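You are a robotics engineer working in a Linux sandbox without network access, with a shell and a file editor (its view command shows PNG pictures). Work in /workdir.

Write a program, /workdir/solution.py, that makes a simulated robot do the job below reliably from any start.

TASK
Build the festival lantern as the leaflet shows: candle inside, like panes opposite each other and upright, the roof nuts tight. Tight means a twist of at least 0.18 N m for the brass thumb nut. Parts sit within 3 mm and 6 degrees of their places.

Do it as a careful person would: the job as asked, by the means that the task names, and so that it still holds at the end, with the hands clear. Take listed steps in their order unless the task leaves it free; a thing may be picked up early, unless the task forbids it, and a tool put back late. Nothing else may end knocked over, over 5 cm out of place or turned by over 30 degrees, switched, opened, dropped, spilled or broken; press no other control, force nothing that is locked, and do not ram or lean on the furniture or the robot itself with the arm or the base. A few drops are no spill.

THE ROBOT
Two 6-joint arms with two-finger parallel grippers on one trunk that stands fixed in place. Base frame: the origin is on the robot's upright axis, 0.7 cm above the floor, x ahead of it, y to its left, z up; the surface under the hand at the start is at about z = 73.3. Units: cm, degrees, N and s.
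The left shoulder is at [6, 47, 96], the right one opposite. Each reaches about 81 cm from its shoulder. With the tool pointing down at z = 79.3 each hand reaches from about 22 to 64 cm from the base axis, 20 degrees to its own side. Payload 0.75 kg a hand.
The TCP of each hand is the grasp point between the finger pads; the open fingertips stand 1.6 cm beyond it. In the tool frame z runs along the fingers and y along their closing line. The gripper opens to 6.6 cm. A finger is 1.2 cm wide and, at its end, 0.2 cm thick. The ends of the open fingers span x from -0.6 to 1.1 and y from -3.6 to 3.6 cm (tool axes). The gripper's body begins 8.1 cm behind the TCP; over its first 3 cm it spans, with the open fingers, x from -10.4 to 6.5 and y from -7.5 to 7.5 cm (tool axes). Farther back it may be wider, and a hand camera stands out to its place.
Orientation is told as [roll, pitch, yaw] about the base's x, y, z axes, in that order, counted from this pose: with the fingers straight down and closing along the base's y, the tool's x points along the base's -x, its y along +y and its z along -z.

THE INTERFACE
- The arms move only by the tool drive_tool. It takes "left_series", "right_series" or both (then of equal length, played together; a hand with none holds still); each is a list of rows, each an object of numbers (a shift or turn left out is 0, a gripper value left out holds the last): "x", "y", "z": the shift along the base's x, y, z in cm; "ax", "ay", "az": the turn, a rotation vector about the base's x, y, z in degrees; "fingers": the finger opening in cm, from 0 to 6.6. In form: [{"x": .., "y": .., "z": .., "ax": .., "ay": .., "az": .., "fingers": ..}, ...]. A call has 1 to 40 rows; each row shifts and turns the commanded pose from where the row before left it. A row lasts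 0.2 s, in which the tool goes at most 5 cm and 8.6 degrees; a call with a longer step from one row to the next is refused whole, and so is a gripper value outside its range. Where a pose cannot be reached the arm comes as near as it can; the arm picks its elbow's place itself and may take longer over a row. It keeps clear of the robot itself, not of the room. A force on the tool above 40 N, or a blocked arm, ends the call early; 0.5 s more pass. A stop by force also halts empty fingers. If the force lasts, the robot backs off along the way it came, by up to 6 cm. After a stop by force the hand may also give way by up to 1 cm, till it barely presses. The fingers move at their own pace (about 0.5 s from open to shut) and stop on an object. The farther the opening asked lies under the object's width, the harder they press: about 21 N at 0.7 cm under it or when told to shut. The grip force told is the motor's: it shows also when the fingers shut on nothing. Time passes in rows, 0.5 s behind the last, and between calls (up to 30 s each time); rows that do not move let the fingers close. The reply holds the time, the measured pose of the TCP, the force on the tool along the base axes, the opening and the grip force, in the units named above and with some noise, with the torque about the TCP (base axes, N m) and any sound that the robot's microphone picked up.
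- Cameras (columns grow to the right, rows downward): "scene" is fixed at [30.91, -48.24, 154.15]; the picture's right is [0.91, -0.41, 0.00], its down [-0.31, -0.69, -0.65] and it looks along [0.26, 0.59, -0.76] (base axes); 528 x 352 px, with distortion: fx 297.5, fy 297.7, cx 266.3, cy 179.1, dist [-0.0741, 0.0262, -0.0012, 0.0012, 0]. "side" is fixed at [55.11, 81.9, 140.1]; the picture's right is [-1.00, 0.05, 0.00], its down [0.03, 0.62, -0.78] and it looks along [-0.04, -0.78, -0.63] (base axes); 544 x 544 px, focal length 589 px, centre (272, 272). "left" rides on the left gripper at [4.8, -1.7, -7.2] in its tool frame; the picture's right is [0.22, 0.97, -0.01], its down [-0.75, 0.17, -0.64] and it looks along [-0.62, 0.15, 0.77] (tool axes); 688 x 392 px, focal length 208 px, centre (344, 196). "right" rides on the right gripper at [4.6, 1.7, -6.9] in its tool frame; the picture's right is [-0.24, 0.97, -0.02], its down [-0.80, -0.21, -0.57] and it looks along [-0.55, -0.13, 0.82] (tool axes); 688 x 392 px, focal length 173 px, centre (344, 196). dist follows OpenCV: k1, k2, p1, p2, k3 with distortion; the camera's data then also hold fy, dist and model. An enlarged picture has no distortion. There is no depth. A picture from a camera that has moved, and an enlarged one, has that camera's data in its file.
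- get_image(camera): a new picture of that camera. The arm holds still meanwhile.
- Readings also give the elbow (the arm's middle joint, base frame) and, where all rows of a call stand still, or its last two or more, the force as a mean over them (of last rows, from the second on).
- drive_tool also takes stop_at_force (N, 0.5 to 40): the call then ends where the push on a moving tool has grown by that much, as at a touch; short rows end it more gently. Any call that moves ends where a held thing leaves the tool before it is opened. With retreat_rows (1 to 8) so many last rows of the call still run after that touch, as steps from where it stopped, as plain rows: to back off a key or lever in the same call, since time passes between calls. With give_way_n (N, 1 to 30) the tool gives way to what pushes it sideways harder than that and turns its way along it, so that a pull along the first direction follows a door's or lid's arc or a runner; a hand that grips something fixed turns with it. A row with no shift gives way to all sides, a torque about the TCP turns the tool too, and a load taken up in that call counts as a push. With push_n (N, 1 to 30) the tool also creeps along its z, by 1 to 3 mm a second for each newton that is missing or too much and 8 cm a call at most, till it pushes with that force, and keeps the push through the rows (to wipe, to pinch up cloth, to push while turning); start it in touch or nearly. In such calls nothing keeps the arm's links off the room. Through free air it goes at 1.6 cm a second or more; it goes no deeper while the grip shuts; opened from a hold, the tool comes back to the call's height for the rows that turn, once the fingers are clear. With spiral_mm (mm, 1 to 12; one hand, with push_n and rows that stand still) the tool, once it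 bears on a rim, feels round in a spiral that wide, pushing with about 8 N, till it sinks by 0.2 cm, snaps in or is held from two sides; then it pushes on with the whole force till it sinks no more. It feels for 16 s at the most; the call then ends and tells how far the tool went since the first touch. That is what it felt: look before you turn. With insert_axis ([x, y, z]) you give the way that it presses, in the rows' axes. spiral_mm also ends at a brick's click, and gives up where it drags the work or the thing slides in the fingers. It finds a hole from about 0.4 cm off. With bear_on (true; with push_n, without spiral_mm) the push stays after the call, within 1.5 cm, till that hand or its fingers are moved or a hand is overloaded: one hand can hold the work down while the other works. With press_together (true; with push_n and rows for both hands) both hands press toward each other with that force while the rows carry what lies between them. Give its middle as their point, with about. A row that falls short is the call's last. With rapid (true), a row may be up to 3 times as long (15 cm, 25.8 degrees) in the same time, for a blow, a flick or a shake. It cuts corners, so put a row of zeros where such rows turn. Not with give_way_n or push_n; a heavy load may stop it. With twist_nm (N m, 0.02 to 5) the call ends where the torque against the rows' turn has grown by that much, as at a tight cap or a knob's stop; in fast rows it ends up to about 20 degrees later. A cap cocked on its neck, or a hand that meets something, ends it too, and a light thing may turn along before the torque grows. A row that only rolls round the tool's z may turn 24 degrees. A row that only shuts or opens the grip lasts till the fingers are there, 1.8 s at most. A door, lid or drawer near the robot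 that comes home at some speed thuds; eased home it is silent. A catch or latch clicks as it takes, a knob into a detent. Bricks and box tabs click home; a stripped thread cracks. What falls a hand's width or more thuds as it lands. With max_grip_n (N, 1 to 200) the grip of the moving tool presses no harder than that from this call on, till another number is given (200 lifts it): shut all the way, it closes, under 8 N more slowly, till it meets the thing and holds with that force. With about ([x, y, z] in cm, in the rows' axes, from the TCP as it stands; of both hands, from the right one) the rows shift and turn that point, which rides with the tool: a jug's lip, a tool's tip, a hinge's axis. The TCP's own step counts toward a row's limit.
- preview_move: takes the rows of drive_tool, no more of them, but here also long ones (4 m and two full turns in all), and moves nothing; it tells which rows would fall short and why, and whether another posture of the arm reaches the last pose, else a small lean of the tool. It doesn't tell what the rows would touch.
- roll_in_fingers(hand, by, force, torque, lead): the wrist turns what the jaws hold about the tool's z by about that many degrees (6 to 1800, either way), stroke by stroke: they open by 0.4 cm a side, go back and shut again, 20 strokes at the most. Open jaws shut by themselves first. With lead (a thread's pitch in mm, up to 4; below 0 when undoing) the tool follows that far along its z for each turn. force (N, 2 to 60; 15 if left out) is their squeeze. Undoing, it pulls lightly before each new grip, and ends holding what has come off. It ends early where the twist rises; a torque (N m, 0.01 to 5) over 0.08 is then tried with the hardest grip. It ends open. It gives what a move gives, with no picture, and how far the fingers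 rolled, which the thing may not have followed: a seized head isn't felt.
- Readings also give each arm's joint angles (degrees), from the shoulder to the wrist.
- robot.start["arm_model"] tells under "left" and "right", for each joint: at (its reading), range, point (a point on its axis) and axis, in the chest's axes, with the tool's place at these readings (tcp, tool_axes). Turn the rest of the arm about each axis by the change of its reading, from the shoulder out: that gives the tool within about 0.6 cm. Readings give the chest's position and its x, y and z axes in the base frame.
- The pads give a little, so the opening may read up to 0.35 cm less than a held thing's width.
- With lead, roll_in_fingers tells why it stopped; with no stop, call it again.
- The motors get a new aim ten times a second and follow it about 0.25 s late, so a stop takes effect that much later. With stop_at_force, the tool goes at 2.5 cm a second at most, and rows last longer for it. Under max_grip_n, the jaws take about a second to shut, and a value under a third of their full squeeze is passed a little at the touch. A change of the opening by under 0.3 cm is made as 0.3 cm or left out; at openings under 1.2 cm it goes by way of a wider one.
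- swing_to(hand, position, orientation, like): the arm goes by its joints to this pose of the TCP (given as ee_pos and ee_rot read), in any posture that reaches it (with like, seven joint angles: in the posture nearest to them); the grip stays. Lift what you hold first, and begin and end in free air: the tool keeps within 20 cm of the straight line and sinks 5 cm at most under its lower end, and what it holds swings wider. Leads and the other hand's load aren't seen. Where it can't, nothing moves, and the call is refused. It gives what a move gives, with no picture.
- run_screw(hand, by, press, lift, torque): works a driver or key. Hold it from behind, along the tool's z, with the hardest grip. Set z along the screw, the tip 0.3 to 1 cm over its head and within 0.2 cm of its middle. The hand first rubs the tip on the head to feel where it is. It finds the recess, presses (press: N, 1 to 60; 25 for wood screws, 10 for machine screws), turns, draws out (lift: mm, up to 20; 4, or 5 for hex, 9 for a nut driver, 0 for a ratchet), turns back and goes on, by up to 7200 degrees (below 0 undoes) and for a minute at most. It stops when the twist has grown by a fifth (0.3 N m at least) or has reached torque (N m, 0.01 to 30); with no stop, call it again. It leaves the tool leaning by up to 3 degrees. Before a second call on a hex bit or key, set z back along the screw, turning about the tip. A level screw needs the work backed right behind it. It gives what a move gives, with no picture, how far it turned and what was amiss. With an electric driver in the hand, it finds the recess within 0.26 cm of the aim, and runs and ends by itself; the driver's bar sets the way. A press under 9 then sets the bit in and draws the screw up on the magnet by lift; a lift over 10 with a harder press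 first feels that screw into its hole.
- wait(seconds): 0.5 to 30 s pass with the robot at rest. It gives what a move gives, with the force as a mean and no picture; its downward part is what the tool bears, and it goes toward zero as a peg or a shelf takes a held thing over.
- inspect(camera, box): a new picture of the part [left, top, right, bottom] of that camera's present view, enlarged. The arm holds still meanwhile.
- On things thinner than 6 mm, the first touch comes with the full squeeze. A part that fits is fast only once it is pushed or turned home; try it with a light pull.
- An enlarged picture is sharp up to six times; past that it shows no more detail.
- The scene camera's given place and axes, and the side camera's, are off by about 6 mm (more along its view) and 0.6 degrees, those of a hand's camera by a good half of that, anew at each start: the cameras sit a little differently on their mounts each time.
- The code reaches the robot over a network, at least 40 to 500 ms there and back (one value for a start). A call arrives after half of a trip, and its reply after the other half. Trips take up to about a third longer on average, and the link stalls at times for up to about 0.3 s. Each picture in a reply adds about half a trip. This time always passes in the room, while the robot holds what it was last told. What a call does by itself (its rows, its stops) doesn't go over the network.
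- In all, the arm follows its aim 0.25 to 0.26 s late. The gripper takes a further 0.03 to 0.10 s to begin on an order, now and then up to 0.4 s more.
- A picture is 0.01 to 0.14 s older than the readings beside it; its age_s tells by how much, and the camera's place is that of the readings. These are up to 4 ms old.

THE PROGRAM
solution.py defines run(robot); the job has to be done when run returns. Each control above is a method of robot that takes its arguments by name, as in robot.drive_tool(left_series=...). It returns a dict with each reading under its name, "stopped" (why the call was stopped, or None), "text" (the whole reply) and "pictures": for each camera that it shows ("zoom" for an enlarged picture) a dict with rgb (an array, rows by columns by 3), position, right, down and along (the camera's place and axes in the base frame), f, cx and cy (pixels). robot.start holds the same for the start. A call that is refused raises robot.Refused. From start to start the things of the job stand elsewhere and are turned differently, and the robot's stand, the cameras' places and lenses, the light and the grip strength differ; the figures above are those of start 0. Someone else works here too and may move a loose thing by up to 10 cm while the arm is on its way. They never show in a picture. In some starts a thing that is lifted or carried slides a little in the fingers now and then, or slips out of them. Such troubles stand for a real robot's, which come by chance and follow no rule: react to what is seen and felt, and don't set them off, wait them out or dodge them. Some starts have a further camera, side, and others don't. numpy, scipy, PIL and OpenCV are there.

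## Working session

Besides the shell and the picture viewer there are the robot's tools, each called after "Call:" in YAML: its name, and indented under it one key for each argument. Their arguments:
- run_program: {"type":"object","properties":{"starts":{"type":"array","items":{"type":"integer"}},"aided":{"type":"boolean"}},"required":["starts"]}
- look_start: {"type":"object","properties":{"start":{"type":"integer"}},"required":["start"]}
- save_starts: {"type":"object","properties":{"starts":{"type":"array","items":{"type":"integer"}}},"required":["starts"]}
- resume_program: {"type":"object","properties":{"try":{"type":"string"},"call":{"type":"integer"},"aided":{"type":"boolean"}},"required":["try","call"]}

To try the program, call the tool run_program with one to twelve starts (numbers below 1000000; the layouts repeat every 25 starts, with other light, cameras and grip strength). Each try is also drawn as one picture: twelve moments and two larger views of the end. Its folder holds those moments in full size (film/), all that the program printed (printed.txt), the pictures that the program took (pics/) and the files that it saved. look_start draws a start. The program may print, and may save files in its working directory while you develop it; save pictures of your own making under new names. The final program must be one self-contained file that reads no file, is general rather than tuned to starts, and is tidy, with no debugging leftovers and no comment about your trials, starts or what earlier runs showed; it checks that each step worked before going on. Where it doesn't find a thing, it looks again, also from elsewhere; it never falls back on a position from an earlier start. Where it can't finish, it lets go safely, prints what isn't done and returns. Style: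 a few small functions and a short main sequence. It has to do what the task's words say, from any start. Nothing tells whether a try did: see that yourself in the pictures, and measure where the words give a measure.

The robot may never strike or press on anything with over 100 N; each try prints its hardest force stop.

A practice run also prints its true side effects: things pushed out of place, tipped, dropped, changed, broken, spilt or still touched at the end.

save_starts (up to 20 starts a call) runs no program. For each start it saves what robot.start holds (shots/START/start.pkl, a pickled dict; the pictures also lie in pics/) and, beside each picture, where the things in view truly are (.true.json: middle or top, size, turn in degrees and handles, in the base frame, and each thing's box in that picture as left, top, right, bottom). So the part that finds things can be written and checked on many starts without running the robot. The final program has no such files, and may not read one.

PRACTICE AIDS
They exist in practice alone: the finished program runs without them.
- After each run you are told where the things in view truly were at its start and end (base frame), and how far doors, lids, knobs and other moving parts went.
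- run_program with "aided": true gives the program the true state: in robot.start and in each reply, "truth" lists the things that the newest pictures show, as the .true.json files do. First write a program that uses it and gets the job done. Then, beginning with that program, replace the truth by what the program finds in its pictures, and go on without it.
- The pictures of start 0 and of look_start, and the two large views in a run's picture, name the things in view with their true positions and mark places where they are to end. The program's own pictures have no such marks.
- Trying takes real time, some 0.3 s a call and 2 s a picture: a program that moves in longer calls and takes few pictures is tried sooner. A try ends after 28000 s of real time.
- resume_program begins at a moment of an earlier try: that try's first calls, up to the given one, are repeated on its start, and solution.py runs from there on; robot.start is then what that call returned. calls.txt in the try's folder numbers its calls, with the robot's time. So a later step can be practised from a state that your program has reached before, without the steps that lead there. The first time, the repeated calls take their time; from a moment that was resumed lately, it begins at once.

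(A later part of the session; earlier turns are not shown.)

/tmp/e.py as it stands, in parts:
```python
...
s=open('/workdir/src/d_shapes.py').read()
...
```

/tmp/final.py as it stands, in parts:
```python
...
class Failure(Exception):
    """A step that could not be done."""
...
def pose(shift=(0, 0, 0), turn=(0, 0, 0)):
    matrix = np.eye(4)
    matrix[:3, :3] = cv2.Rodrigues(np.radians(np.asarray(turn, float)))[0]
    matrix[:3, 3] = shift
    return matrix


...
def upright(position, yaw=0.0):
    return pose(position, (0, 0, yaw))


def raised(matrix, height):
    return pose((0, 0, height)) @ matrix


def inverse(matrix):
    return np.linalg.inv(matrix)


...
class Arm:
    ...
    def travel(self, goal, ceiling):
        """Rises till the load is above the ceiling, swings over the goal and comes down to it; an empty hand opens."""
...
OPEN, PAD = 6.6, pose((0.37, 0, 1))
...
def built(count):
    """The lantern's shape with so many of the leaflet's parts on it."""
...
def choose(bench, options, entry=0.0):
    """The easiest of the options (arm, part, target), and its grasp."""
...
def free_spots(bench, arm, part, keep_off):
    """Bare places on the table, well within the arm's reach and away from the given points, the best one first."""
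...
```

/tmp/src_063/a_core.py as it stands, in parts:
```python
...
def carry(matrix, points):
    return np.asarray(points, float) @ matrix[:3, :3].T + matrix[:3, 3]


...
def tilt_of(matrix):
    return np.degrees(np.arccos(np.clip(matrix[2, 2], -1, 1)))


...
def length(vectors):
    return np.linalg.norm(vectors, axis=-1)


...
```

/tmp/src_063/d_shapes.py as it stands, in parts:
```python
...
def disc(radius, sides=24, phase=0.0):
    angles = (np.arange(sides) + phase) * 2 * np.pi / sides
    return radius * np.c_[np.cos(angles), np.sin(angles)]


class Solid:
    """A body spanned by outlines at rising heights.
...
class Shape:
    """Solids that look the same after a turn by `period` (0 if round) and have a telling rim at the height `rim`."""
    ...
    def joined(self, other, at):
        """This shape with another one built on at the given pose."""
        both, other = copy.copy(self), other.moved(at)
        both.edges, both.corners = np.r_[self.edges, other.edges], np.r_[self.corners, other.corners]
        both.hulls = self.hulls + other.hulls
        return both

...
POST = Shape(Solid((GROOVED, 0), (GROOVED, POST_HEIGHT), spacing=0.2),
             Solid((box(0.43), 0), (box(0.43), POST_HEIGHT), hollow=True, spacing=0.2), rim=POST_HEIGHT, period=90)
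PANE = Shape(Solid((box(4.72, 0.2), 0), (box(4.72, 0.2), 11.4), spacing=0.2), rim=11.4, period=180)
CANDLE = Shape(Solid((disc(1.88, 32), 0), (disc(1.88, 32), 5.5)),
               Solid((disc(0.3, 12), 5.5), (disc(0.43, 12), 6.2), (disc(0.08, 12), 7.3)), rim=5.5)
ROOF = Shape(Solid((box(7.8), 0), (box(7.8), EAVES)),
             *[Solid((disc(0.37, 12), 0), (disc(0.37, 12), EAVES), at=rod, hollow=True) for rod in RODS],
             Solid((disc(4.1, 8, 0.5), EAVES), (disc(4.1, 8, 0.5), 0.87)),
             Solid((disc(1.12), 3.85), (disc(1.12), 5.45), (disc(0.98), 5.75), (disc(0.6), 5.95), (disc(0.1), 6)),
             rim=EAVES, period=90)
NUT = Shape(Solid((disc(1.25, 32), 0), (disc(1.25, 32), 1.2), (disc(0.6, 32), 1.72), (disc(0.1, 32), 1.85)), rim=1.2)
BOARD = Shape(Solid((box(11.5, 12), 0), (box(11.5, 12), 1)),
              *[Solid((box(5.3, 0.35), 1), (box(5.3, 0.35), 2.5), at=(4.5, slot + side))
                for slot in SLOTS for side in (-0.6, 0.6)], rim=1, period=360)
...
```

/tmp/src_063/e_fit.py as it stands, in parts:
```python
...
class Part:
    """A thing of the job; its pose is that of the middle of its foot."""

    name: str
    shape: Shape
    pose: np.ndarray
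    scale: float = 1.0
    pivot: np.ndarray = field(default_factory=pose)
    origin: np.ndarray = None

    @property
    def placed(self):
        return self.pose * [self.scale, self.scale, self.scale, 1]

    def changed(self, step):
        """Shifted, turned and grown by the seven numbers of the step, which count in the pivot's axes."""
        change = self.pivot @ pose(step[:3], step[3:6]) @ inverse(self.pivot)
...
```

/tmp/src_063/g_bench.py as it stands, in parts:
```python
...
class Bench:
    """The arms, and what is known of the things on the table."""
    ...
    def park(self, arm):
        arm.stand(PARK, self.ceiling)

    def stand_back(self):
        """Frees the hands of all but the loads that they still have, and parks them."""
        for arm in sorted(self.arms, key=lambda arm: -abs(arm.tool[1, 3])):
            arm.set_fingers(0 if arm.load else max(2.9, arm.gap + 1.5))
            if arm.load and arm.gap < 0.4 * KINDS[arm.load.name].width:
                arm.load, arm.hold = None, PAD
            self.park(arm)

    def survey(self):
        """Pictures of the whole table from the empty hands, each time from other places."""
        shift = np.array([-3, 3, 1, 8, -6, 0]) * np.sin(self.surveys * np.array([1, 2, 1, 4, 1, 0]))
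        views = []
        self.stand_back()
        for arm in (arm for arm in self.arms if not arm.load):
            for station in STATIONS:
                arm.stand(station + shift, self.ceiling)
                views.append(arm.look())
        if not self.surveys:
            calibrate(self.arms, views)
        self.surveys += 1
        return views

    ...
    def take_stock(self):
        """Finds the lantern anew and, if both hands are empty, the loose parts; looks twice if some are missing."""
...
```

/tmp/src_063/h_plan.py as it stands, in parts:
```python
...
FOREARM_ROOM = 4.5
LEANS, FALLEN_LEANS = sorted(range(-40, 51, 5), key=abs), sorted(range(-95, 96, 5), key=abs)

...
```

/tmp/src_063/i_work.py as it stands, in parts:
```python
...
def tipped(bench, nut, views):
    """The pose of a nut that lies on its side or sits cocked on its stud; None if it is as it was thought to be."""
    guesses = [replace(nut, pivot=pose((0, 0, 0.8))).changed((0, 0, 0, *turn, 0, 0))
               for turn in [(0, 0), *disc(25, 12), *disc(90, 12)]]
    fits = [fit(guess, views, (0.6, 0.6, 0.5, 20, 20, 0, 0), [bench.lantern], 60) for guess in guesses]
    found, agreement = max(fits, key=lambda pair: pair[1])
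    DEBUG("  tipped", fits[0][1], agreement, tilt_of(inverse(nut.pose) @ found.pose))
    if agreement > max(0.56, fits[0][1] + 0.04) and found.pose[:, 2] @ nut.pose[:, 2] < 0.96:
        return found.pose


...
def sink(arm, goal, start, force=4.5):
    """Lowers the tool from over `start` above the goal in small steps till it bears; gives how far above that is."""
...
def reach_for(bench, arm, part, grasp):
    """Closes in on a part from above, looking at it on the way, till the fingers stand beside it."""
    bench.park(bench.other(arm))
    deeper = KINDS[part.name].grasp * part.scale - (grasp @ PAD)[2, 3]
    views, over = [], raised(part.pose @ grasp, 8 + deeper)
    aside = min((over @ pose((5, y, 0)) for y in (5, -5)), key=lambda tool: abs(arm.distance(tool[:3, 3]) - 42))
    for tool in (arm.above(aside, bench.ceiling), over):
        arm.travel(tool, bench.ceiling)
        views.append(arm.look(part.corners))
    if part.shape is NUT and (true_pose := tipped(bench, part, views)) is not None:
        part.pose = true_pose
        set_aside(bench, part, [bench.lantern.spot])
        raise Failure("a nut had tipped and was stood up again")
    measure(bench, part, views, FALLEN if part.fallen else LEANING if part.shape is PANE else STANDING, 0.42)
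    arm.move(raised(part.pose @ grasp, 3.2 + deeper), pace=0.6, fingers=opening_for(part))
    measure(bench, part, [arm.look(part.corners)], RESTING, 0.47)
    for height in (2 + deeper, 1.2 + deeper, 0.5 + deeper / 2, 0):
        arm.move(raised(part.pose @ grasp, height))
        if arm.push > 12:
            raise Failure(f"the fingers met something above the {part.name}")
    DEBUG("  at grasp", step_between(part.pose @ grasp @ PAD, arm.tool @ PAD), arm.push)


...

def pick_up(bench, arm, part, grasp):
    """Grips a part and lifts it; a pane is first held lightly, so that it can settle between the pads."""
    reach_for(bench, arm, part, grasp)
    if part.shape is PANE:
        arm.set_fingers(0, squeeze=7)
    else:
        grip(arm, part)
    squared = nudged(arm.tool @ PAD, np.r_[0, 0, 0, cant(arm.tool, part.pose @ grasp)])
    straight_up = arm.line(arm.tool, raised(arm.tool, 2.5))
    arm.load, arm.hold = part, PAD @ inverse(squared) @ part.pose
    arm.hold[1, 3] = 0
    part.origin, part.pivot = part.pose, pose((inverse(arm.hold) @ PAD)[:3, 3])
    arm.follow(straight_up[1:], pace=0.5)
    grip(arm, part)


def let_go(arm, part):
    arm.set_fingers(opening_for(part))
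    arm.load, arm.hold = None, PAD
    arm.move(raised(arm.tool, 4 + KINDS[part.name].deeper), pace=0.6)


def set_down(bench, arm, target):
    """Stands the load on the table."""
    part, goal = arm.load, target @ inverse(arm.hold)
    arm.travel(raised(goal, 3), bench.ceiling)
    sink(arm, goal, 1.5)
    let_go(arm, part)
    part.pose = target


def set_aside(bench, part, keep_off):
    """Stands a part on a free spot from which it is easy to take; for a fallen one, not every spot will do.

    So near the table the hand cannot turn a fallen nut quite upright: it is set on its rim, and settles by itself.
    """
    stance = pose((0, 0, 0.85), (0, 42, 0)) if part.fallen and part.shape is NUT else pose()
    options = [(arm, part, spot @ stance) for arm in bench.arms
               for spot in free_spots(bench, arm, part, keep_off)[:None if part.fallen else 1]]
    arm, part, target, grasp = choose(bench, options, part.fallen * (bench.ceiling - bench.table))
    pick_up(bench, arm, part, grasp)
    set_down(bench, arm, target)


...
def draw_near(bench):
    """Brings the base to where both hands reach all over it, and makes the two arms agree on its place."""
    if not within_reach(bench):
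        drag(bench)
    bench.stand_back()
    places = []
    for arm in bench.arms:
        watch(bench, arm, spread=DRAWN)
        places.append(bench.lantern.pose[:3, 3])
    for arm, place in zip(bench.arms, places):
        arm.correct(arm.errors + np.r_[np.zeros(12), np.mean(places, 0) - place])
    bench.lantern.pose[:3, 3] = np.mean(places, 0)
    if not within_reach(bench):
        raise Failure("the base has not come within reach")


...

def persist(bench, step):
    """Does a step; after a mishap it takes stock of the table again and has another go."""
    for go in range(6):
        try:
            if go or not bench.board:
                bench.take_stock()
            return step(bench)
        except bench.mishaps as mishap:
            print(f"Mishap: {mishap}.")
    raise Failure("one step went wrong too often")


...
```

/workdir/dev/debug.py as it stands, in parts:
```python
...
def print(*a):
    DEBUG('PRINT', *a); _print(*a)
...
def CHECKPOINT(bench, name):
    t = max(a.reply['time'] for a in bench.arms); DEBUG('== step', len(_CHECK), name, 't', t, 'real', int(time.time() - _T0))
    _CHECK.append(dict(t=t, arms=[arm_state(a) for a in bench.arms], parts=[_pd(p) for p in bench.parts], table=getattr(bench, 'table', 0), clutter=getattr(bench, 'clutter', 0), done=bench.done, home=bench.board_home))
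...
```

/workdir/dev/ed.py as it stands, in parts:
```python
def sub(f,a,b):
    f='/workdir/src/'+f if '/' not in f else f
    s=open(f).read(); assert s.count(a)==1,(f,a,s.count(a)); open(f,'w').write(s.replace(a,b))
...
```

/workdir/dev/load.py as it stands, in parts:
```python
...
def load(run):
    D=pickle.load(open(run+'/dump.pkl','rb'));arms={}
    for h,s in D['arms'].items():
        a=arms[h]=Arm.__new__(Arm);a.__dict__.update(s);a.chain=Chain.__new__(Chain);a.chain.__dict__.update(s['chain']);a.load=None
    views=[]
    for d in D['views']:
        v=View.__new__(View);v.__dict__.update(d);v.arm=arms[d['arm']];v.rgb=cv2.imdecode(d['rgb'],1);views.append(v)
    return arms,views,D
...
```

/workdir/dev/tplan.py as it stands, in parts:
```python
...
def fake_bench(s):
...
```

View /tmp/m1.png

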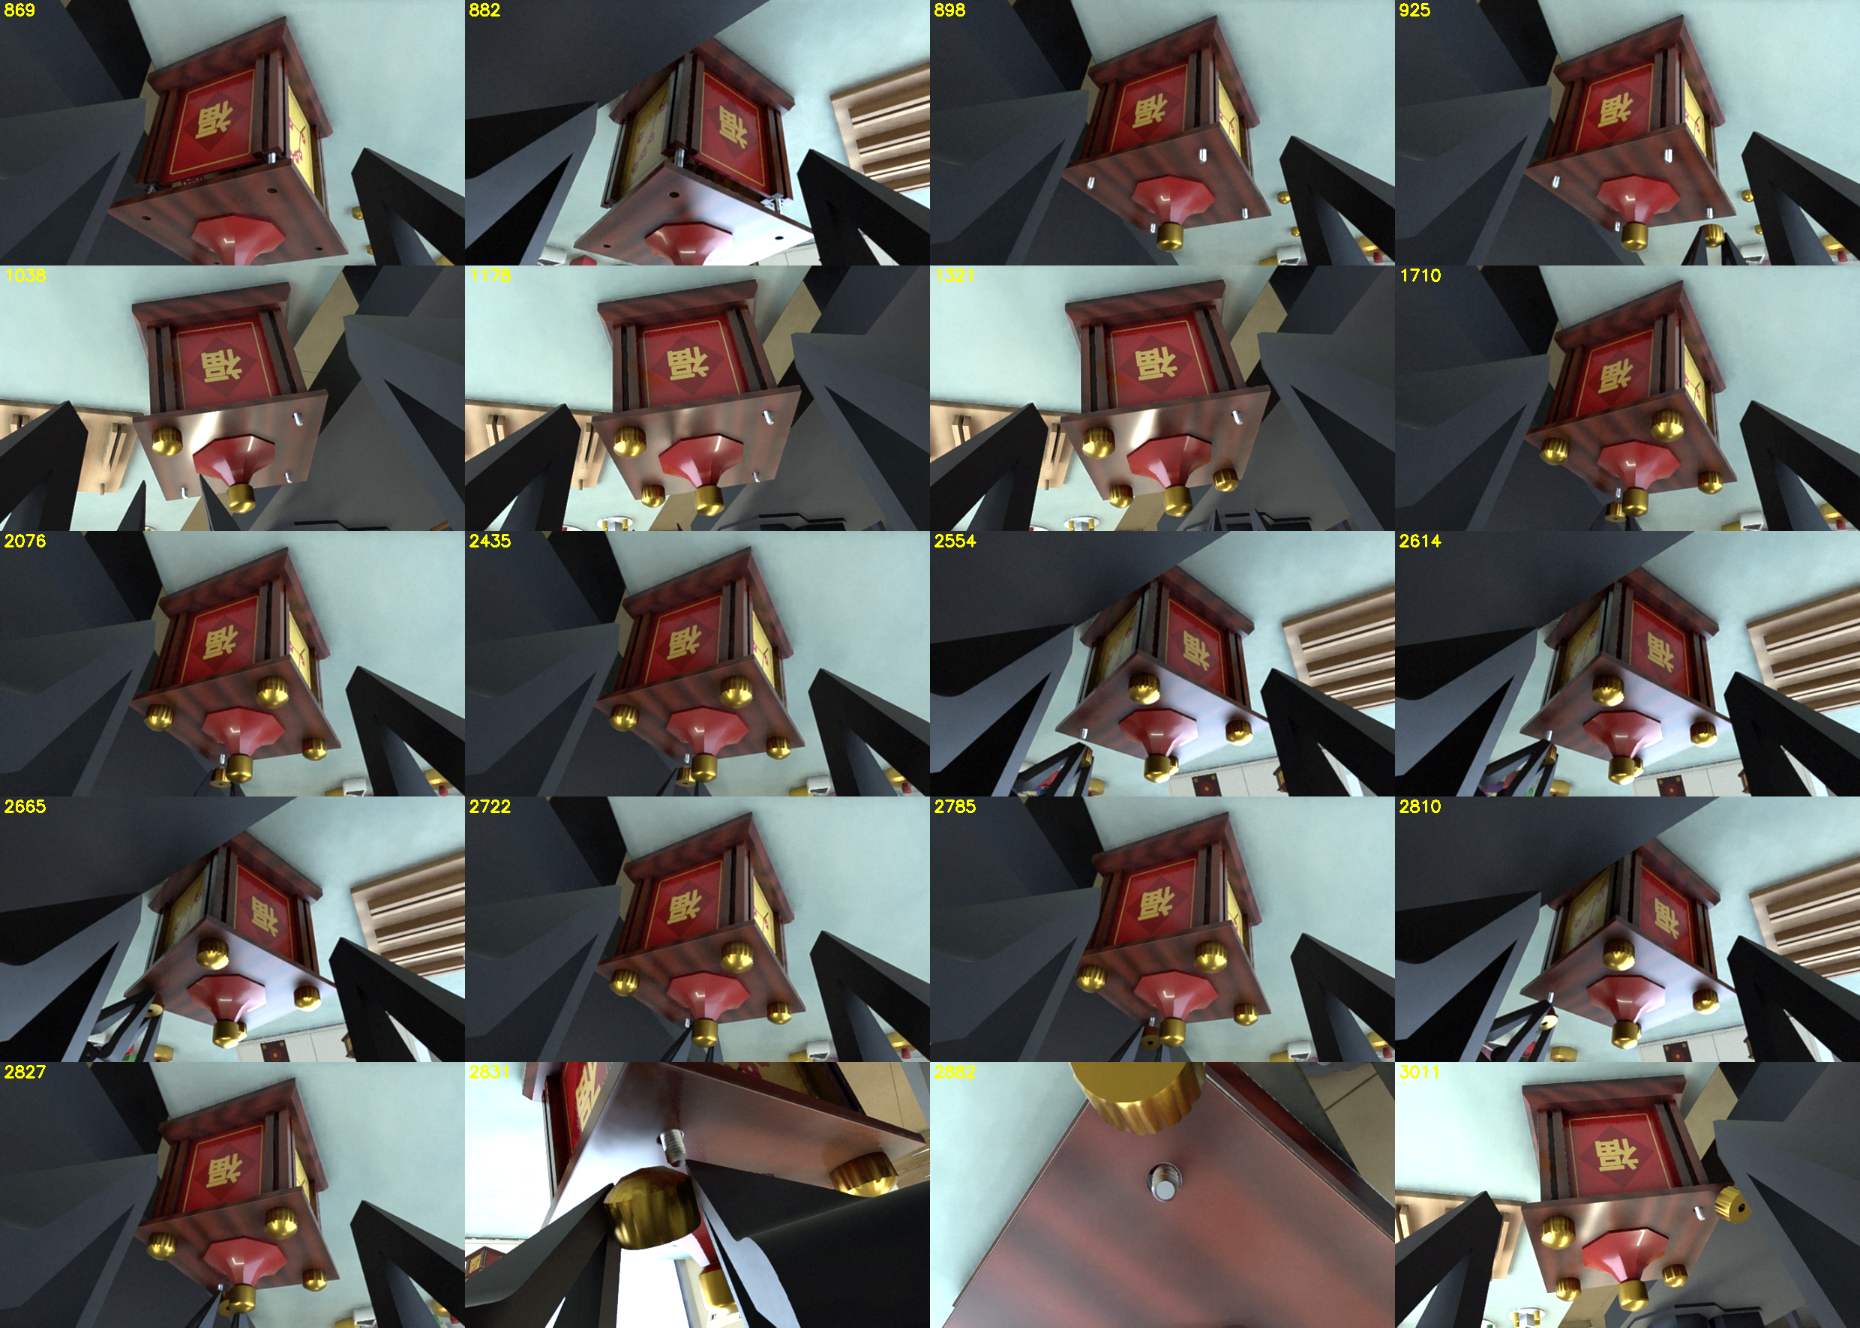

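```bash
cd /workdir && cat dev/build.sh dev/debug.py exp/lay.py dev/resume.py; cat dev/nutfit.py | head -40; cat dev/load.py
```

```text
#!/bin/bash
cd /workdir; cat src/*.py dev/debug.py "$@" > solution.py && python3 -m py_compile solution.py && echo built


import pickle, time, os, traceback
np.set_printoptions(suppress=True, precision=2, linewidth=200)
_LOG, _VIEWS, _FITS, _CHECK, _SHAPES = [], [], [], [], {}
def DEBUG(*a):
    _LOG.append(' '.join(('%.2f' % x if isinstance(x, float) else str(x)) for x in a))
_print = print
def print(*a):
    DEBUG('PRINT', *a); _print(*a)
def TRACE(arm, rows, options):
    r = arm.reply
    extra = [l for l in r['text'].split('\n') if not l.startswith(('time', 'left', 'right', 'chest', 'stops so'))]
    _LOG.append('    %s t%.1f %s n%d %s lag%s gap %.2f %.0fN F%s %s %s %s' % ('!' if extra or r['stopped'] else '.', r['time'], arm.side[0], len(rows), arm.tool[:3, 3], arm.order - arm.sag - arm.angles, arm.gap, r[arm.side + '_finger_force'], r[arm.side + '_ft_force'], 'T%.2f' % arm.twist, 'STOPPED ' + r['stopped'] if r['stopped'] else '', extra or ''))
_vi = View.__init__
def _v(self, arm, picture):
    _vi(self, arm, picture); self.n = len(_VIEWS); _LOG.append('    . view %d %s f=%.0f' % (self.n, arm.side, self.focal))
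    _VIEWS.append(dict(arm=arm.side, gap=self.gap, rgb=cv2.imencode('.png', self.rgb)[1], focal=self.focal, centre=self.centre, angles=self.angles, size=self.size, n=self.n, camera=self.camera)); _ARMS[arm.side] = arm
View.__init__ = _v
_ARMS = {}
def arm_state(a):
    return copy.deepcopy({k: v for k, v in a.__dict__.items() if k not in ('robot', 'chain', 'load')} | dict(chain=a.chain.__dict__))
def dump(**more):
    open('debug.txt', 'w').write('\n'.join(_LOG) + '\n')
    pickle.dump(dict(fits=_FITS, arms={h: arm_state(a) for h, a in _ARMS.items()}, views=_VIEWS, **more), open('dump.pkl', 'wb'))
    pickle.dump(_CHECK, open('check.pkl', 'wb'))
_fit = fit
def _pd(p): return dict(p.__dict__, shape=p.shape.__dict__)
def fit(part, views, spread, others=(), *a, **k):
    new, score = _fit(part, views, spread, others, *a, **k)
    for v in views: _VIEWS[v.n]['camera'] = v.camera
    _FITS.append((_pd(part), [v.n for v in views], spread, [_pd(o) for o in others if o is not part], _pd(new), score))
    _LOG.append('    . fit %d' % (len(_FITS) - 1))
    return new, score
def CHECKPOINT(bench, name):
    t = max(a.reply['time'] for a in bench.arms); DEBUG('== step', len(_CHECK), name, 't', t, 'real', int(time.time() - _T0))
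    _CHECK.append(dict(t=t, arms=[arm_state(a) for a in bench.arms], parts=[_pd(p) for p in bench.parts], table=getattr(bench, 'table', 0), clutter=getattr(bench, 'clutter', 0), done=bench.done, home=bench.board_home))
_run = run
def run(robot):
    global _T0
    _T0 = time.time()
    try: _run(robot)
    except Exception: print(traceback.format_exc()[-900:])
    finally: DEBUG('real', int(time.time() - _T0)); dump()

def _run(robot):
    b=Bench(robot)
    persist(b,draw_near)
    rng=np.random.default_rng(int(abs(b.lantern.spot[0])*1000))
    nuts=[p for p in b.loose if p.name=='nut']
    laid=[]
    for nut in nuts[:3]:
        try:
            yaws=rng.uniform(0,360,3)
            T=[upright((*nut.spot,b.table+1.45*nut.scale),y)@pose(turn=(0,70,0))@pose((0,0,-0.8)) for y in yaws]
            global LEANS
            keep=LEANS;LEANS=FALLEN_LEANS
            try: arm,part,target,grasp=choose(b,[(a,nut,t) for a in b.arms for t in T],18)
            finally: LEANS=keep
            pick_up(b,arm,part,grasp);set_down(b,arm,target);laid.append(target[:2,3])
        except b.mishaps as e: print('lay',e);b.stand_back()
    for spot in laid:
        b.take_stock()
        CHECKPOINT(b,'laid')
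        nut=min([p for p in b.loose if p.name=='nut'],key=lambda p:length(p.spot-spot))
        try: set_aside(b,nut,[b.lantern.spot]);print('no tip seen',nut.spot)
        except b.mishaps as e: print(e,nut.spot)
    b.stand_back()
# usage: resume.py RUN STEP [count]  -> builds solution.py that goes on from that checkpoint
import sys,pickle,zlib,base64,os,numpy as np
r,k=sys.argv[1],int(sys.argv[2]);count=int(sys.argv[3]) if len(sys.argv)>3 else 99
c=pickle.load(open(f'/workdir/runs/{r}/check.pkl','rb'))[k];c.setdefault('done',k)
for a in c['arms']: a['lens']=dict(a['lens'],rgb=a['lens']['rgb']*0);a['reply']={x:y for x,y in a['reply'].items() if x!='pictures'}
for p in c['parts']: p.pop('shape')
c['clutter']=np.float16(c['clutter'])
call=[l.split()[0] for l in open(f'/workdir/runs/{r}/calls.txt') if l[0].isdigit() and abs(float(l.split()[1])-c['t'])<.35][0]
open('/tmp/preset.py','w').write('''
import zlib,base64
_C=pickle.loads(zlib.decompress(base64.b64decode(%r)))
def _run(robot):
    b=Bench.__new__(Bench);b.arms=[]
    for s in _C['arms']:
        a=Arm.__new__(Arm);a.__dict__.update(s);a.chain=Chain.__new__(Chain);a.chain.__dict__.update(s['chain']);a.load=None;a.robot=robot;b.arms.append(a)
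    P=[Part(**p,shape=BOARD if p['name']=='board' else KINDS[p['name']].shape) for p in _C['parts']]
    b.lantern,b.board,*b.loose=P;b.table,b.clutter,b.done,b.surveys,b.mishaps=_C['table'],np.float32(_C['clutter']),_C['done'],1,(Failure,robot.Refused)
    b.lantern.shape=built(b.done);b.inserted=b.done;b.board_home=_C.get("home")
    if 'experiment' in globals(): return experiment(robot,b)
    for _ in LEAFLET[b.done:][:%d]:
        if %r: persist(b,mount_next)
        else: mount_next(b)
    tidy_up(b)
'''%(base64.b64encode(zlib.compress(pickle.dumps(c))),count,'P' in os.environ))
os.system('/workdir/dev/build.sh /tmp/preset.py '+os.environ.get('EXP',''));print('try',r,'call',call)
exec(open('/workdir/dev/load.py').read())
R=[]
for r in ['042_start%d'%s for s in (0,11,14,15,21)]:
    A,V,D=load('runs/'+r);on=False;att=0;fits=[];cur=None;k=0
    for l in open(f'runs/{r}/debug.txt'):
        w=l.split()
        if l.startswith('== step'): on=w[3]=='nut';att=-1
        if not on or not w: continue
        if w[0]=='plan': k+=1
        if w[:2]==['.','fit']: f=int(w[2])
        if w[0]=='seen':
            att+=1;cur=dict(run=r,k=k,att=att,f=f,down=[]);R.append(cur)
            seen=np.array([float(x) for x in l[l.index('[')+1:l.index(']')].split()])
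            L0,vs,_,ot,L1,_=getfit(D,V,f-3);N0,_,_,_,N1,_=getfit(D,V,f-1)
            rod=min(RODS,key=lambda q:length(carry(L1.placed,(*q,0))[:2]-N1.spot));seat=lambda L:carry(L.placed,(*rod,FLOOR+POST_HEIGHT+EAVES+THREAD))
            L2,a=fit(L1,vs,np.array((.25,.25,.3,.4,.4,1,0)),ot,40)
            cur.update(seen=seen,tool=vs[0].tool,cam=vs[0].camera,obs=seat(L0),own=seat(L1),free=seat(L2),a=a,nut=N1.pose,scale=L1.scale,side=vs[0].arm.side)
            for v in vs: v.__dict__.pop('edges',0)
        if w[0]=='down' and cur:
            d=0.12*(att>1)*np.array([np.cos(2.4*att),np.sin(2.4*att),0]);cur['down'].append(np.r_[d+[float(x) for x in l[l.index('[')+1:l.index(']')].split()],float(w[-1])])
    del A,V,D
pickle.dump(R,open('/tmp/nut.pkl','wb'))
import sys,pickle,os;sys.path.insert(0,'/workdir/dev')
from tru import truth
import glob
for f in sorted(glob.glob('/workdir/src/*.py')): exec(compile(open(f).read(),f,'exec'))
np.set_printoptions(suppress=True,precision=2,linewidth=200)
DEBUG=print
def TRACE(*a): pass
def load(run):
    D=pickle.load(open(run+'/dump.pkl','rb'));arms={}
    for h,s in D['arms'].items():
        a=arms[h]=Arm.__new__(Arm);a.__dict__.update(s);a.chain=Chain.__new__(Chain);a.chain.__dict__.update(s['chain']);a.load=None
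    views=[]
    for d in D['views']:
        v=View.__new__(View);v.__dict__.update(d);v.arm=arms[d['arm']];v.rgb=cv2.imdecode(d['rgb'],1);views.append(v)
    return arms,views,D
def tile(ims,cols,out='/tmp/s.png',k=1.0):
    ims=[cv2.resize(i,None,fx=k,fy=k,interpolation=cv2.INTER_AREA) for i in ims];ims+= [ims[0]*0]*(-len(ims)%cols)
    cv2.imwrite(out,np.vstack([np.hstack(ims[i:i+cols]) for i in range(0,len(ims),cols)])[...,::-1])
def lab(v,im=None):
    im=v.rgb.copy() if im is None else im;cv2.putText(im,str(v.n),(5,22),0,.8,(0,255,0),2);return im
def draw(v,parts,k=1,edges=False,gain=1.0):
    im=cv2.resize(cv2.convertScaleAbs(v.rgb,alpha=gain),None,fx=k,fy=k,interpolation=cv2.INTER_CUBIC)
    if edges:
        for (x,y),m in zip(v.edges[0].data[:,:2],v.edges[1]): im[min(int((y+.5)*k),im.shape[0]-1),min(int((x+.5)*k),im.shape[1]-1)]=(0,255*m,255)
    for p in parts:
        o=Outline(p,v,[q for q in parts if q is not p],3000)
        if len(o.pixels):
          for (x,y),w in zip(o.pixels,o.match(np.zeros((1,7)),.06)[2][:,0]): cv2.circle(im,(int(((x+.5)*k-.5)*16),int(((y+.5)*k-.5)*16)),16,(0,255,0) if w>.4 else (255,0,255),-1,cv2.LINE_AA,4)
    return lab(v,im)
def tp(t): return upright(np.array(t['centre'])-[0,0,t['size'][2]/2],t['yaw'])
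def loadc(run,s,flip=False):
    arms,V,D=load(run);E,X=pickle.load(open(f'/workdir/cal/{s}.pkl','rb'))
    for h,a in arms.items():
        if flip: a.chain=Chain(pickle.load(open(f'/workdir/shots/{s}/start.pkl','rb')),h)
        a.correct(E[h])
    for v in V:
        if flip and v.arm.side=='left': v.angles=v.angles*[-1,1,1,-1,1,-1]
        v.camera=v.arm.camera(v.angles)
    return arms,V,X
def unpd(d):
    sh=Shape.__new__(Shape);sh.__dict__.update(d['shape'])
    for S in (BASE,POST,PANE,CANDLE,ROOF,NUT):
        if S.corners.shape==sh.corners.shape and np.allclose(S.corners,sh.corners,atol=.2): sh=S
    return Part(**dict(d,shape=sh))
def getfit(D,V,i):
    p,vs,sp,ot,new,sc=D['fits'][i];return unpd(p),[V[j] for j in vs],sp,[unpd(o) for o in ot],unpd(new),sc
def draw1(v,p,others,k=1.5,gain=1.5,edges=False):
    im=cv2.resize(cv2.convertScaleAbs(v.rgb,alpha=gain),None,fx=k,fy=k,interpolation=cv2.INTER_CUBIC)
    if edges:
        for (x,y),m in zip(v.edges[0].data[:,:2],v.edges[1]): im[min(int((y+.5)*k),im.shape[0]-1),min(int((x+.5)*k),im.shape[1]-1)]=(0,255*m,255)
    o=Outline(p,v,others,3000)
    if len(o.pixels):
        for (x,y),w in zip(o.pixels,o.match(np.zeros((1,7)),.06)[2][:,0]): cv2.circle(im,(int(((x+.5)*k-.5)*16),int(((y+.5)*k-.5)*16)),20,(0,255,0) if w>.4 else (255,0,255),-1,cv2.LINE_AA,4)
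    return lab(v,cv2.resize(im,(int(688*k),int(392*k))))
```

```bash
cd /workdir && cat src/a_core.py | sed -n 1,145p; nproc
```

```text
"""Builds the festival lantern with two soft arms and their hand cameras.

Poses are 4 x 4 matrices in the base frame; lengths are in cm and angles in degrees.
"""
import contextlib
import copy
import itertools
from collections import Counter
from dataclasses import dataclass, field, replace
from functools import cached_property

import cv2
import numpy as np
from scipy import fft, ndimage, sparse
from scipy.spatial import ConvexHull, KDTree
from scipy.spatial.transform import Rotation


class Failure(Exception):
    """A step that could not be done."""


class OutOfReach(Failure):
    """A move that no hand can make."""


# ---------------------------------------------------------------- poses and fitting

def pose(shift=(0, 0, 0), turn=(0, 0, 0)):
    matrix = np.eye(4)
    matrix[:3, :3] = cv2.Rodrigues(np.radians(np.asarray(turn, float)))[0]
    matrix[:3, 3] = shift
    return matrix


def frame(axes, origin):
    return pose(origin, Rotation.from_matrix(np.transpose(axes)).as_rotvec(degrees=True))


def upright(position, yaw=0.0):
    return pose(position, (0, 0, yaw))


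def raised(matrix, height):
    return pose((0, 0, height)) @ matrix


def inverse(matrix):
    return np.linalg.inv(matrix)


def carry(matrix, points):
    return np.asarray(points, float) @ matrix[:3, :3].T + matrix[:3, 3]


def nudged(matrix, step):
    """The pose shifted by step[:3] and turned about its own origin by step[3:]."""
    return pose(matrix[:3, 3] + step[:3], step[3:6]) @ pose(-matrix[:3, 3]) @ matrix


def step_between(start, end):
    turn = Rotation.from_matrix(end[:3, :3] @ start[:3, :3].T).as_rotvec(degrees=True)
    return np.r_[end[:3, 3] - start[:3, 3], turn]


def yaw_of(matrix):
    return np.degrees(np.arctan2(matrix[1, 0], matrix[0, 0]))


def tilt_of(matrix):
    return np.degrees(np.arccos(np.clip(matrix[2, 2], -1, 1)))


def wrapped(angle, period=360):
    return (angle + period / 2) % period - period / 2


def length(vectors):
    return np.linalg.norm(vectors, axis=-1)


def unit(vectors):
    return vectors / (length(vectors)[..., None] + 1e-12)


FINGERS_DOWN = pose(turn=(0, 180, 0))


def hand_pose(position, heading, lean=0.0, roll=0.0):
    """Fingers down, then leaning so that they point a little along the heading."""
    return upright(position, heading) @ pose(turn=(0, -lean, 0)) @ pose(turn=(0, 0, roll)) @ FINGERS_DOWN


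def slopes(function, x, step=1e-3):
    """The value of a function and its Jacobian."""
    value = function(x)
    return value, np.stack([(function(x + d) - value) / step for d in np.eye(len(x)) * step], -1)


def fit_step(x, misfit, jacobian, weights, spread):
    """One weighted Gauss-Newton step on unknowns that lie within about `spread` of zero."""
    normal = jacobian.T @ (jacobian * weights[:, None]) + np.diag(spread ** -2.0)
    return x - np.linalg.solve(normal, jacobian.T @ (misfit * weights) + x * spread ** -2.0)


# ---------------------------------------------------------------- the arms

class Chain:
    """The kinematics of one arm: waist, shoulder, elbow, forearm roll, wrist and hand roll."""

    def __init__(self, start, side):
        model = start["arm_model"][side]
        shoulder, elbow, wrist = np.array(model["point"])[[1, 3, 5]]
        self.shoulder = shoulder + start["chest position"]
        self.upper, self.fore, self.hand = length(np.diff([shoulder, elbow, wrist, model["tcp"]], axis=0))
        self.crook = np.degrees(np.arctan2(length((elbow - shoulder)[:2]), (elbow - shoulder)[2])) - model["at"][1]
        self.limits = np.delete(model["range"], 2, axis=0)

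    def forward(self, angles):
        waist, shoulder, elbow, forearm, wrist, roll = angles
        return (upright(self.shoulder, waist) @ pose(turn=(0, shoulder + self.crook, 0))
                @ pose((0, 0, self.upper), (0, elbow - self.crook, 0)) @ upright((0, 0, self.fore), forearm)
                @ pose(turn=(0, wrist, 0)) @ upright((0, 0, self.hand), roll))

    def forearm(self, angles):
        """Points from the elbow to the wrist."""
        upper_arm = upright(self.shoulder, angles[0]) @ pose(turn=(0, angles[1] + self.crook, 0))
        return np.linspace(carry(upper_arm, (0, 0, self.upper)), carry(self.forward(angles), (0, 0, -self.hand)), 12)

    def solve(self, tool):
        """The joint angles, elbow up, for a pose of the tool; out of reach, those of the stretched arm."""
        x, y, z = wrist = carry(tool, (0, 0, -self.hand)) - self.shoulder
        bend = np.arccos(min(1, (wrist @ wrist - self.upper ** 2 - self.fore ** 2) / (2 * self.upper * self.fore)))
        rise = np.arctan2(np.hypot(x, y), z) - np.arctan2(np.sin(bend), self.upper / self.fore + np.cos(bend))
        waist, rise, bend = np.degrees([np.arctan2(y, x), rise, bend])
        hand = pose(turn=(0, -rise - bend, 0)) @ pose(turn=(0, 0, -waist)) @ tool
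        forearm = wrapped(np.degrees(np.arctan2(hand[1, 2], hand[0, 2])), 180)
        hand = pose(turn=(0, 0, -forearm)) @ hand
        pitch, roll = np.degrees(np.arctan2([hand[0, 2], hand[1, 0]], [hand[2, 2], hand[1, 1]]))
        return np.array([waist, rise - self.crook, bend + self.crook, forearm, pitch, roll])

    def allows(self, angles):
        """Whether a posture keeps off the joints' ends, the stretched elbow and the straight wrist."""
        return (angles[2] > 30 and abs(angles[3]) < 75 and angles[4] > 10
                and np.all((angles > self.limits[:, 0] + 3) & (angles < self.limits[:, 1] - 3)))
2
```

```bash
cd /workdir && python3 - <<'E'
exec(open('/workdir/dev/ed.py').read())
sub('d_shapes.py','''NUT = Shape(Solid((disc(1.25, 32), 0), (disc(1.25, 32), 1.2), (disc(0.6, 32), 1.72), (disc(0.1, 32), 1.85)), rim=1.2)
''','''NUT = Shape(Solid((disc(1.25, 32), 0), (disc(1.25, 32), 1.2), (disc(0.6, 32), 1.72), (disc(0.1, 32), 1.85)), rim=1.2)
NUT = NUT.joined(Shape(Solid((disc(0.34), -1), (disc(0.34), 0), hollow=True)), pose(turn=(180, 0, 0)))
''')
sub('h_plan.py','sorted(range(-95, 96, 5), key=abs)','sorted(range(-150, 151, 5), key=abs)')
sub('i_work.py','''"""The pose of a nut that lies on its side or sits cocked on its stud; None if it is as it was thought to be."""''',
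'''"""The pose of a nut that lies on another face or sits cocked on its stud; None if it is as it was thought to be."""''')
sub('i_work.py','''*disc(25, 12), *disc(90, 12)]]''','''*disc(25, 12), *disc(90, 12), *disc(150, 6), (180, 0)]]''')
sub('i_work.py','''raise Failure("a nut had tipped and was stood up again")''','''raise Failure("a nut had tipped and had to be turned")''')
sub('i_work.py','''def set_down(bench, arm, target):
    """Stands the load on the table."""
    part, goal = arm.load, target @ inverse(arm.hold)
    arm.travel(raised(goal, 3), bench.ceiling)
    sink(arm, goal, 1.5)
    let_go(arm, part)
    part.pose = target
''','''def set_down(bench, arm):
    """Stands the load on the table, at its resting place."""
    part, goal = arm.load, arm.load.rest @ inverse(arm.hold)
    arm.travel(raised(goal, 3), bench.ceiling)
    sink(arm, goal, 1.5)
    let_go(arm, part)
    part.pose = part.rest
''')
sub('i_work.py','''    So near the table the hand cannot turn a fallen nut quite upright: it is set on its rim, and settles by itself.
    """
    stance = pose((0, 0, 0.85), (0, 42, 0)) if part.fallen and part.shape is NUT else pose()
''','''    So near the table the hand can turn a fallen nut only far enough to settle on its next face: dome, side, foot.
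    """
    stance = pose()
    if part.fallen and part.shape is NUT:
        stance = pose((0, 0, 1.65), (0, 110, 0)) if tilt_of(part.pose) > 125 else pose((0, 0, 0.85), (0, 42, 0))
''')
sub('i_work.py','''    pick_up(bench, arm, part, grasp)
    set_down(bench, arm, target)
''','''    pick_up(bench, arm, part, grasp, target)
    set_down(bench, arm)
''')
sub('i_work.py','''def pick_up(bench, arm, part, grasp):''','''def pick_up(bench, arm, part, grasp, rest=None):''')
sub('i_work.py','''    part.origin, part.pivot = part.pose, pose((inverse(arm.hold) @ PAD)[:3, 3])''','''    part.rest, part.pivot = part.pose if rest is None else rest, pose((inverse(arm.hold) @ PAD)[:3, 3])''')
sub('e_fit.py','''    origin: np.ndarray = None''','''    rest: np.ndarray = None  # where it can be put down while it is in a hand''')
sub('i_work.py','''def persist(bench, step):
    """Does a step; after a mishap it takes stock of the table again and has another go."""
    for go in range(6):
        try:
            if go or not bench.board:
                bench.take_stock()
''','''def unload(bench, keep=()):
    """Parks the hands and puts down what they hold, apart from parts of the given shapes."""
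    bench.stand_back()
    for arm in bench.arms:
        if arm.load and arm.load.shape not in keep:
            set_down(bench, arm)
            bench.park(arm)


def persist(bench, step):
    """Does a step; after a mishap it takes stock of the table again and has another go."""
    for go in range(8):
        try:
            if go or not bench.board:
                unload(bench, keep=(CANDLE, POST, PANE, ROOF))
                bench.take_stock()
''')
sub('i_work.py','''        bench.stand_back()
        for arm in (arm for arm in bench.arms if arm.load):
            set_down(bench, arm, arm.load.origin)
            bench.park(arm)
''','''        unload(bench)
''')
sub('g_bench.py','''        views = []
        self.stand_back()
''','''        views = []
''')
E
grep -n "origin" src/*.py; grep -n "tilt_of" src/*.py | cut -c1-120; cat dev/final.py | head -50; cat dev/tplan.py | head -30
```

```text
src/a_core.py:36:def frame(axes, origin):
src/a_core.py:37:    return pose(origin, Rotation.from_matrix(np.transpose(axes)).as_rotvec(degrees=True))
src/a_core.py:57:    """The pose shifted by step[:3] and turned about its own origin by step[3:]."""
src/a_core.py:70:def tilt_of(matrix):
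src/h_plan.py:64:    DEBUG("plan", part.name, arm.side, part.spot, "cost", cost, "lean", 180 - tilt_of(grasp), arm.postu
src/h_plan.py:152:    DEBUG("drag", best[0], best[1].side, "lean", 180 - tilt_of(best[2]), base.spot, yaw_of(base.pose),
src/i_work.py:32:    DEBUG("  tipped", fits[0][1], agreement, tilt_of(inverse(nut.pose) @ found.pose))
src/i_work.py:188:        stance = pose((0, 0, 1.65), (0, 110, 0)) if tilt_of(part.pose) > 125 else pose((0, 0, 0.85), (
src/i_work.py:217:    DEBUG("board", step, 180 - tilt_of(grasp), arm.posture(way[0] @ grasp))
import glob,re,ast,subprocess,sys
text=''.join(open(f).read() for f in sorted(glob.glob('/workdir/src/*.py')))
lines=[l for l in text.split('\n') if not re.search(r'\b(DEBUG|TRACE|CHECKPOINT)\(',l)]
text='\n'.join(lines)
text=re.sub(r'def tilt_of\(matrix\):\n.*\n\n\n','',text)
out=sys.argv[1] if len(sys.argv)>1 else '/workdir/solution.py'
open(out,'w').write(text);ast.parse(text)
for i,l in enumerate(text.split('\n')):
    if len(l)>120: print('long',i+1,len(l),l[:80])
names=re.findall(r'(?:def|class) (\w+)',text)+re.findall(r'\b([A-Z][A-Z_]{2,})\b',text)
for n in sorted(set(names)):
    if len(re.findall(r'\b'+n+r'\b',text))<2: print('unused',n)
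print(len(text.split('\n')),'lines')
exec(open('/workdir/dev/load.py').read())
import time
class Fake:
    Refused=KeyError
    def __init__(s,st): s.start=st
    def swing_to(s,**k): return s.start
def fake_bench(s):
    b=Bench(Fake(pickle.load(open(f'/workdir/shots/{s}/start.pkl','rb'))));T=truth(s);k=T['base'][0]['size'][0]/15.6
    b.lantern=Part('base',BASE,tp(T['base'][0]),k);b.table=b.lantern.pose[2,3];b.clutter=np.zeros(MAP_CELLS)
    for n,m in(('candle','candle'),('post','post'),('red','red pane'),('yellow','yellow pane'),('roof','roof'),('nut','nut')):
        for t in T.get(n,[]):
            if all(length(p.spot-t['centre'][:2])>1 for p in b.loose): b.loose.append(Part(m,KINDS[m].shape,tp(t),k))
    pa=[p for p in b.loose if p.shape is PANE];yw=np.median([wrapped(yaw_of(p.pose)+90,180)-90 for p in pa]);far=max(pa,key=lambda p:p.spot[0])
    b.board=Part('board',BOARD,upright((*far.spot,b.table),yw)@pose((-4.5*k,-8.8*k,0)),k)
    return b
if __name__=='__main__':
  for s in map(int,sys.argv[1:]):
    out=[];t0=time.time()
    def DEBUG(*a):
        if a[0]=='plan': out.append('%s%s:%d/%d'%(a[1][:2],a[2][0].upper(),a[7]+.5,a[5]))
        if a[0]=='board': out.append('BOARD %s lean%.0f %s'%(a[1][:2].round(1),a[2],a[3].round()))
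        if a[0]=='drag': out.append('drag %.0f %s lean%.0f ->%s turn %.0f nuts%d room %.1f walls%d stand %.1f'%(a[1],a[2][0],a[4],a[7].round(1),wrapped(a[8]-a[6]),a[9],a[10],a[11],a[12]))
    try:
        b=fake_bench(s)
        def aside(p,ko):
            out.append('[aside');a,p,t,g=choose(b,[(a,p,free_spots(b,a,p,ko)[0]) for a in b.arms]);p.pose=t;out.append(str(p.spot)+']')
        arm,g,way,bl=plan_drag(b)
        for n in bl: aside(n,[a[:2,3] for a in way])
        b.lantern.pose=way[-1]
        def slide(b,arm,part,grasp,way):
```

```bash
cd /workdir && sed -i '/def tilt_of/d' dev/final.py && cat > /tmp/flip.py <<'E'
__name__='x'
exec(open('/workdir/dev/tplan.py').read())
b=fake_bench(17);b.lantern.pose=upright((29,5,b.table),-74);b.lantern.shape=built(10)
b.loose=[p for p in b.loose if p.shape is NUT][:1];nut=b.loose[0]
def DEBUG(*a): print('   ',a[2],'cost %.0f lean %.0f'%(a[5],a[7]),a[8].round(),a[9].round())
for spot in [(31,-26),(42,-12),(50,-22),(48,-45),(30,26),(58,-35)]:
  for tilt in (110,100):
    nut.pose=upright((*spot,b.table+1.8),13)@pose(turn=(180,0,0))
    stance=pose((0,0,1.65),(0,tilt,0));t=time.time()
    options=[(arm,nut,s@stance) for arm in b.arms for s in free_spots(b,arm,nut,[b.lantern.spot])]
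    print(spot,tilt,end='')
    try: choose(b,options,b.ceiling-b.table)
    except OutOfReach as e: print('  NO')
    print('      %.0f s'%(time.time()-t))
E
OMP_NUM_THREADS=1 timeout 560 python3 /tmp/flip.py
```

```text
(31, -26) 110    right cost 166 lean 135 [  23.   44.  101.   28.   74. -157.] [ 27.  34. 109.  -1.  61.  -2.]
      7 s
(31, -26) 100    right cost 166 lean 135 [  23.   44.  101.   28.   74. -157.] [ 27.  40. 101.  -2.  73.  -2.]
      7 s
(42, -12) 110    right cost 166 lean 135 [  29.   64.   56.   38.   87. -130.] [ 27.  34. 109.  -1.  61.  -2.]
      6 s
(42, -12) 100    right cost 166 lean 135 [  29.   64.   56.   38.   87. -130.] [ 27.  40. 101.  -2.  73.  -2.]
      6 s
(50, -22) 110    right cost 166 lean 135 [ 44.  66.  51. -37.  90. 130.] [ 27.  34. 109.  -1.  61.  -2.]
      6 s
(50, -22) 100    right cost 166 lean 135 [ 44.  66.  51. -37.  90. 130.] [ 27.  40. 101.  -2.  73.  -2.]
      6 s
(48, -45) 110    right cost 165 lean 135 [  -6.   62.   60.   18.   99. -158.] [ 27.  34. 109.  -1.  61.  -2.]
      7 s
(48, -45) 100    right cost 165 lean 135 [  -6.   62.   60.   18.   99. -158.] [ 27.  40. 101.  -2.  73.  -2.]
      7 s
(30, 26) 110    left cost 166 lean 135 [-21.  41. 108. -35.  68. 155.] [-30.  37. 104.  -0.  64.  -0.]
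      8 s
(30, 26) 100    left cost 166 lean 135 [-21.  41. 108. -35.  68. 155.] [-28.  33. 118.   1.  64.   1.]
      8 s
(58, -35) 110    right cost 166 lean 135 [  -2.   63.   57.   44.   79. -122.] [ 27.  34. 109.  -1.  61.  -2.]
      5 s
(58, -35) 100    right cost 166 lean 135 [  -2.   63.   57.   44.   79. -122.] [ 27.  40. 101.  -2.  73.  -2.]
      6 s
```

```bash
cd /workdir && python3 - <<'E'
exec(open('/workdir/dev/ed.py').read())
sub('i_work.py','pose((0, 0, 1.65), (0, 110, 0))','pose((0, 0, 1.5), (0, 100, 0))')
E
cat > exp/flip.py <<'E'

def _run(robot):
    global LEANS,set_aside
    b=Bench(robot)
    persist(b,draw_near)
    rng=np.random.default_rng(int(abs(b.lantern.spot[0])*1000))
    nuts=[p for p in b.loose if p.name=='nut']
    laid=[]
    for nut in nuts:
        if len(laid)==2: break
        try:
            yaws=rng.uniform(0,360,3)
            T=[upright((*nut.spot,b.table+1.45*nut.scale),y)@pose(turn=(0,70,0))@pose((0,0,-0.8)) for y in yaws]
            keep=LEANS;LEANS=FALLEN_LEANS
            try: arm,part,target,grasp=choose(b,[(a,nut,t) for a in b.arms for t in T],18)
            finally: LEANS=keep
            pick_up(b,arm,part,grasp,target);set_down(b,arm);laid.append(nut)
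        except b.mishaps as e: print('lay',e);unload(b)
    real=set_aside
    def over(bench,part,keep_off):
        stance=pose((0,0,2.0),(0,TILT,0))
        options=[(arm,part,spot@stance) for arm in bench.arms for spot in free_spots(bench,arm,part,keep_off)]
        arm,part,target,grasp=choose(bench,options,bench.ceiling-bench.table)
        pick_up(bench,arm,part,grasp,target);set_down(bench,arm)
    def forget(nut): nut.pose=upright((*carry(nut.pose,(0,0,.8))[:2],b.table))
    set_aside=over
    for nut,TILT in zip(laid,(168,145)):
        forget(nut)
        try: real(b,nut,[b.lantern.spot]);print('setup: no tip seen',nut.spot)
        except b.mishaps as e: print('setup',e,nut.spot);unload(b)
    set_aside=real
    spots=[n.spot for n in laid]
    unload(b);b.take_stock();print('found',[p.spot for p in b.loose if p.name=='nut'])
    for spot in spots:
        CHECKPOINT(b,'flipped')
        nut=min([p for p in b.loose if p.name=='nut'],key=lambda p:length(p.spot-spot))
        for k in range(4):
            try: real(b,nut,[b.lantern.spot]);print('no tip seen',nut.spot);break
            except b.mishaps as e: print(e,nut.spot,tilt_of(nut.pose));unload(b);forget(nut)
    b.stand_back()
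E
dev/build.sh exp/flip.py
```

```text
built
```

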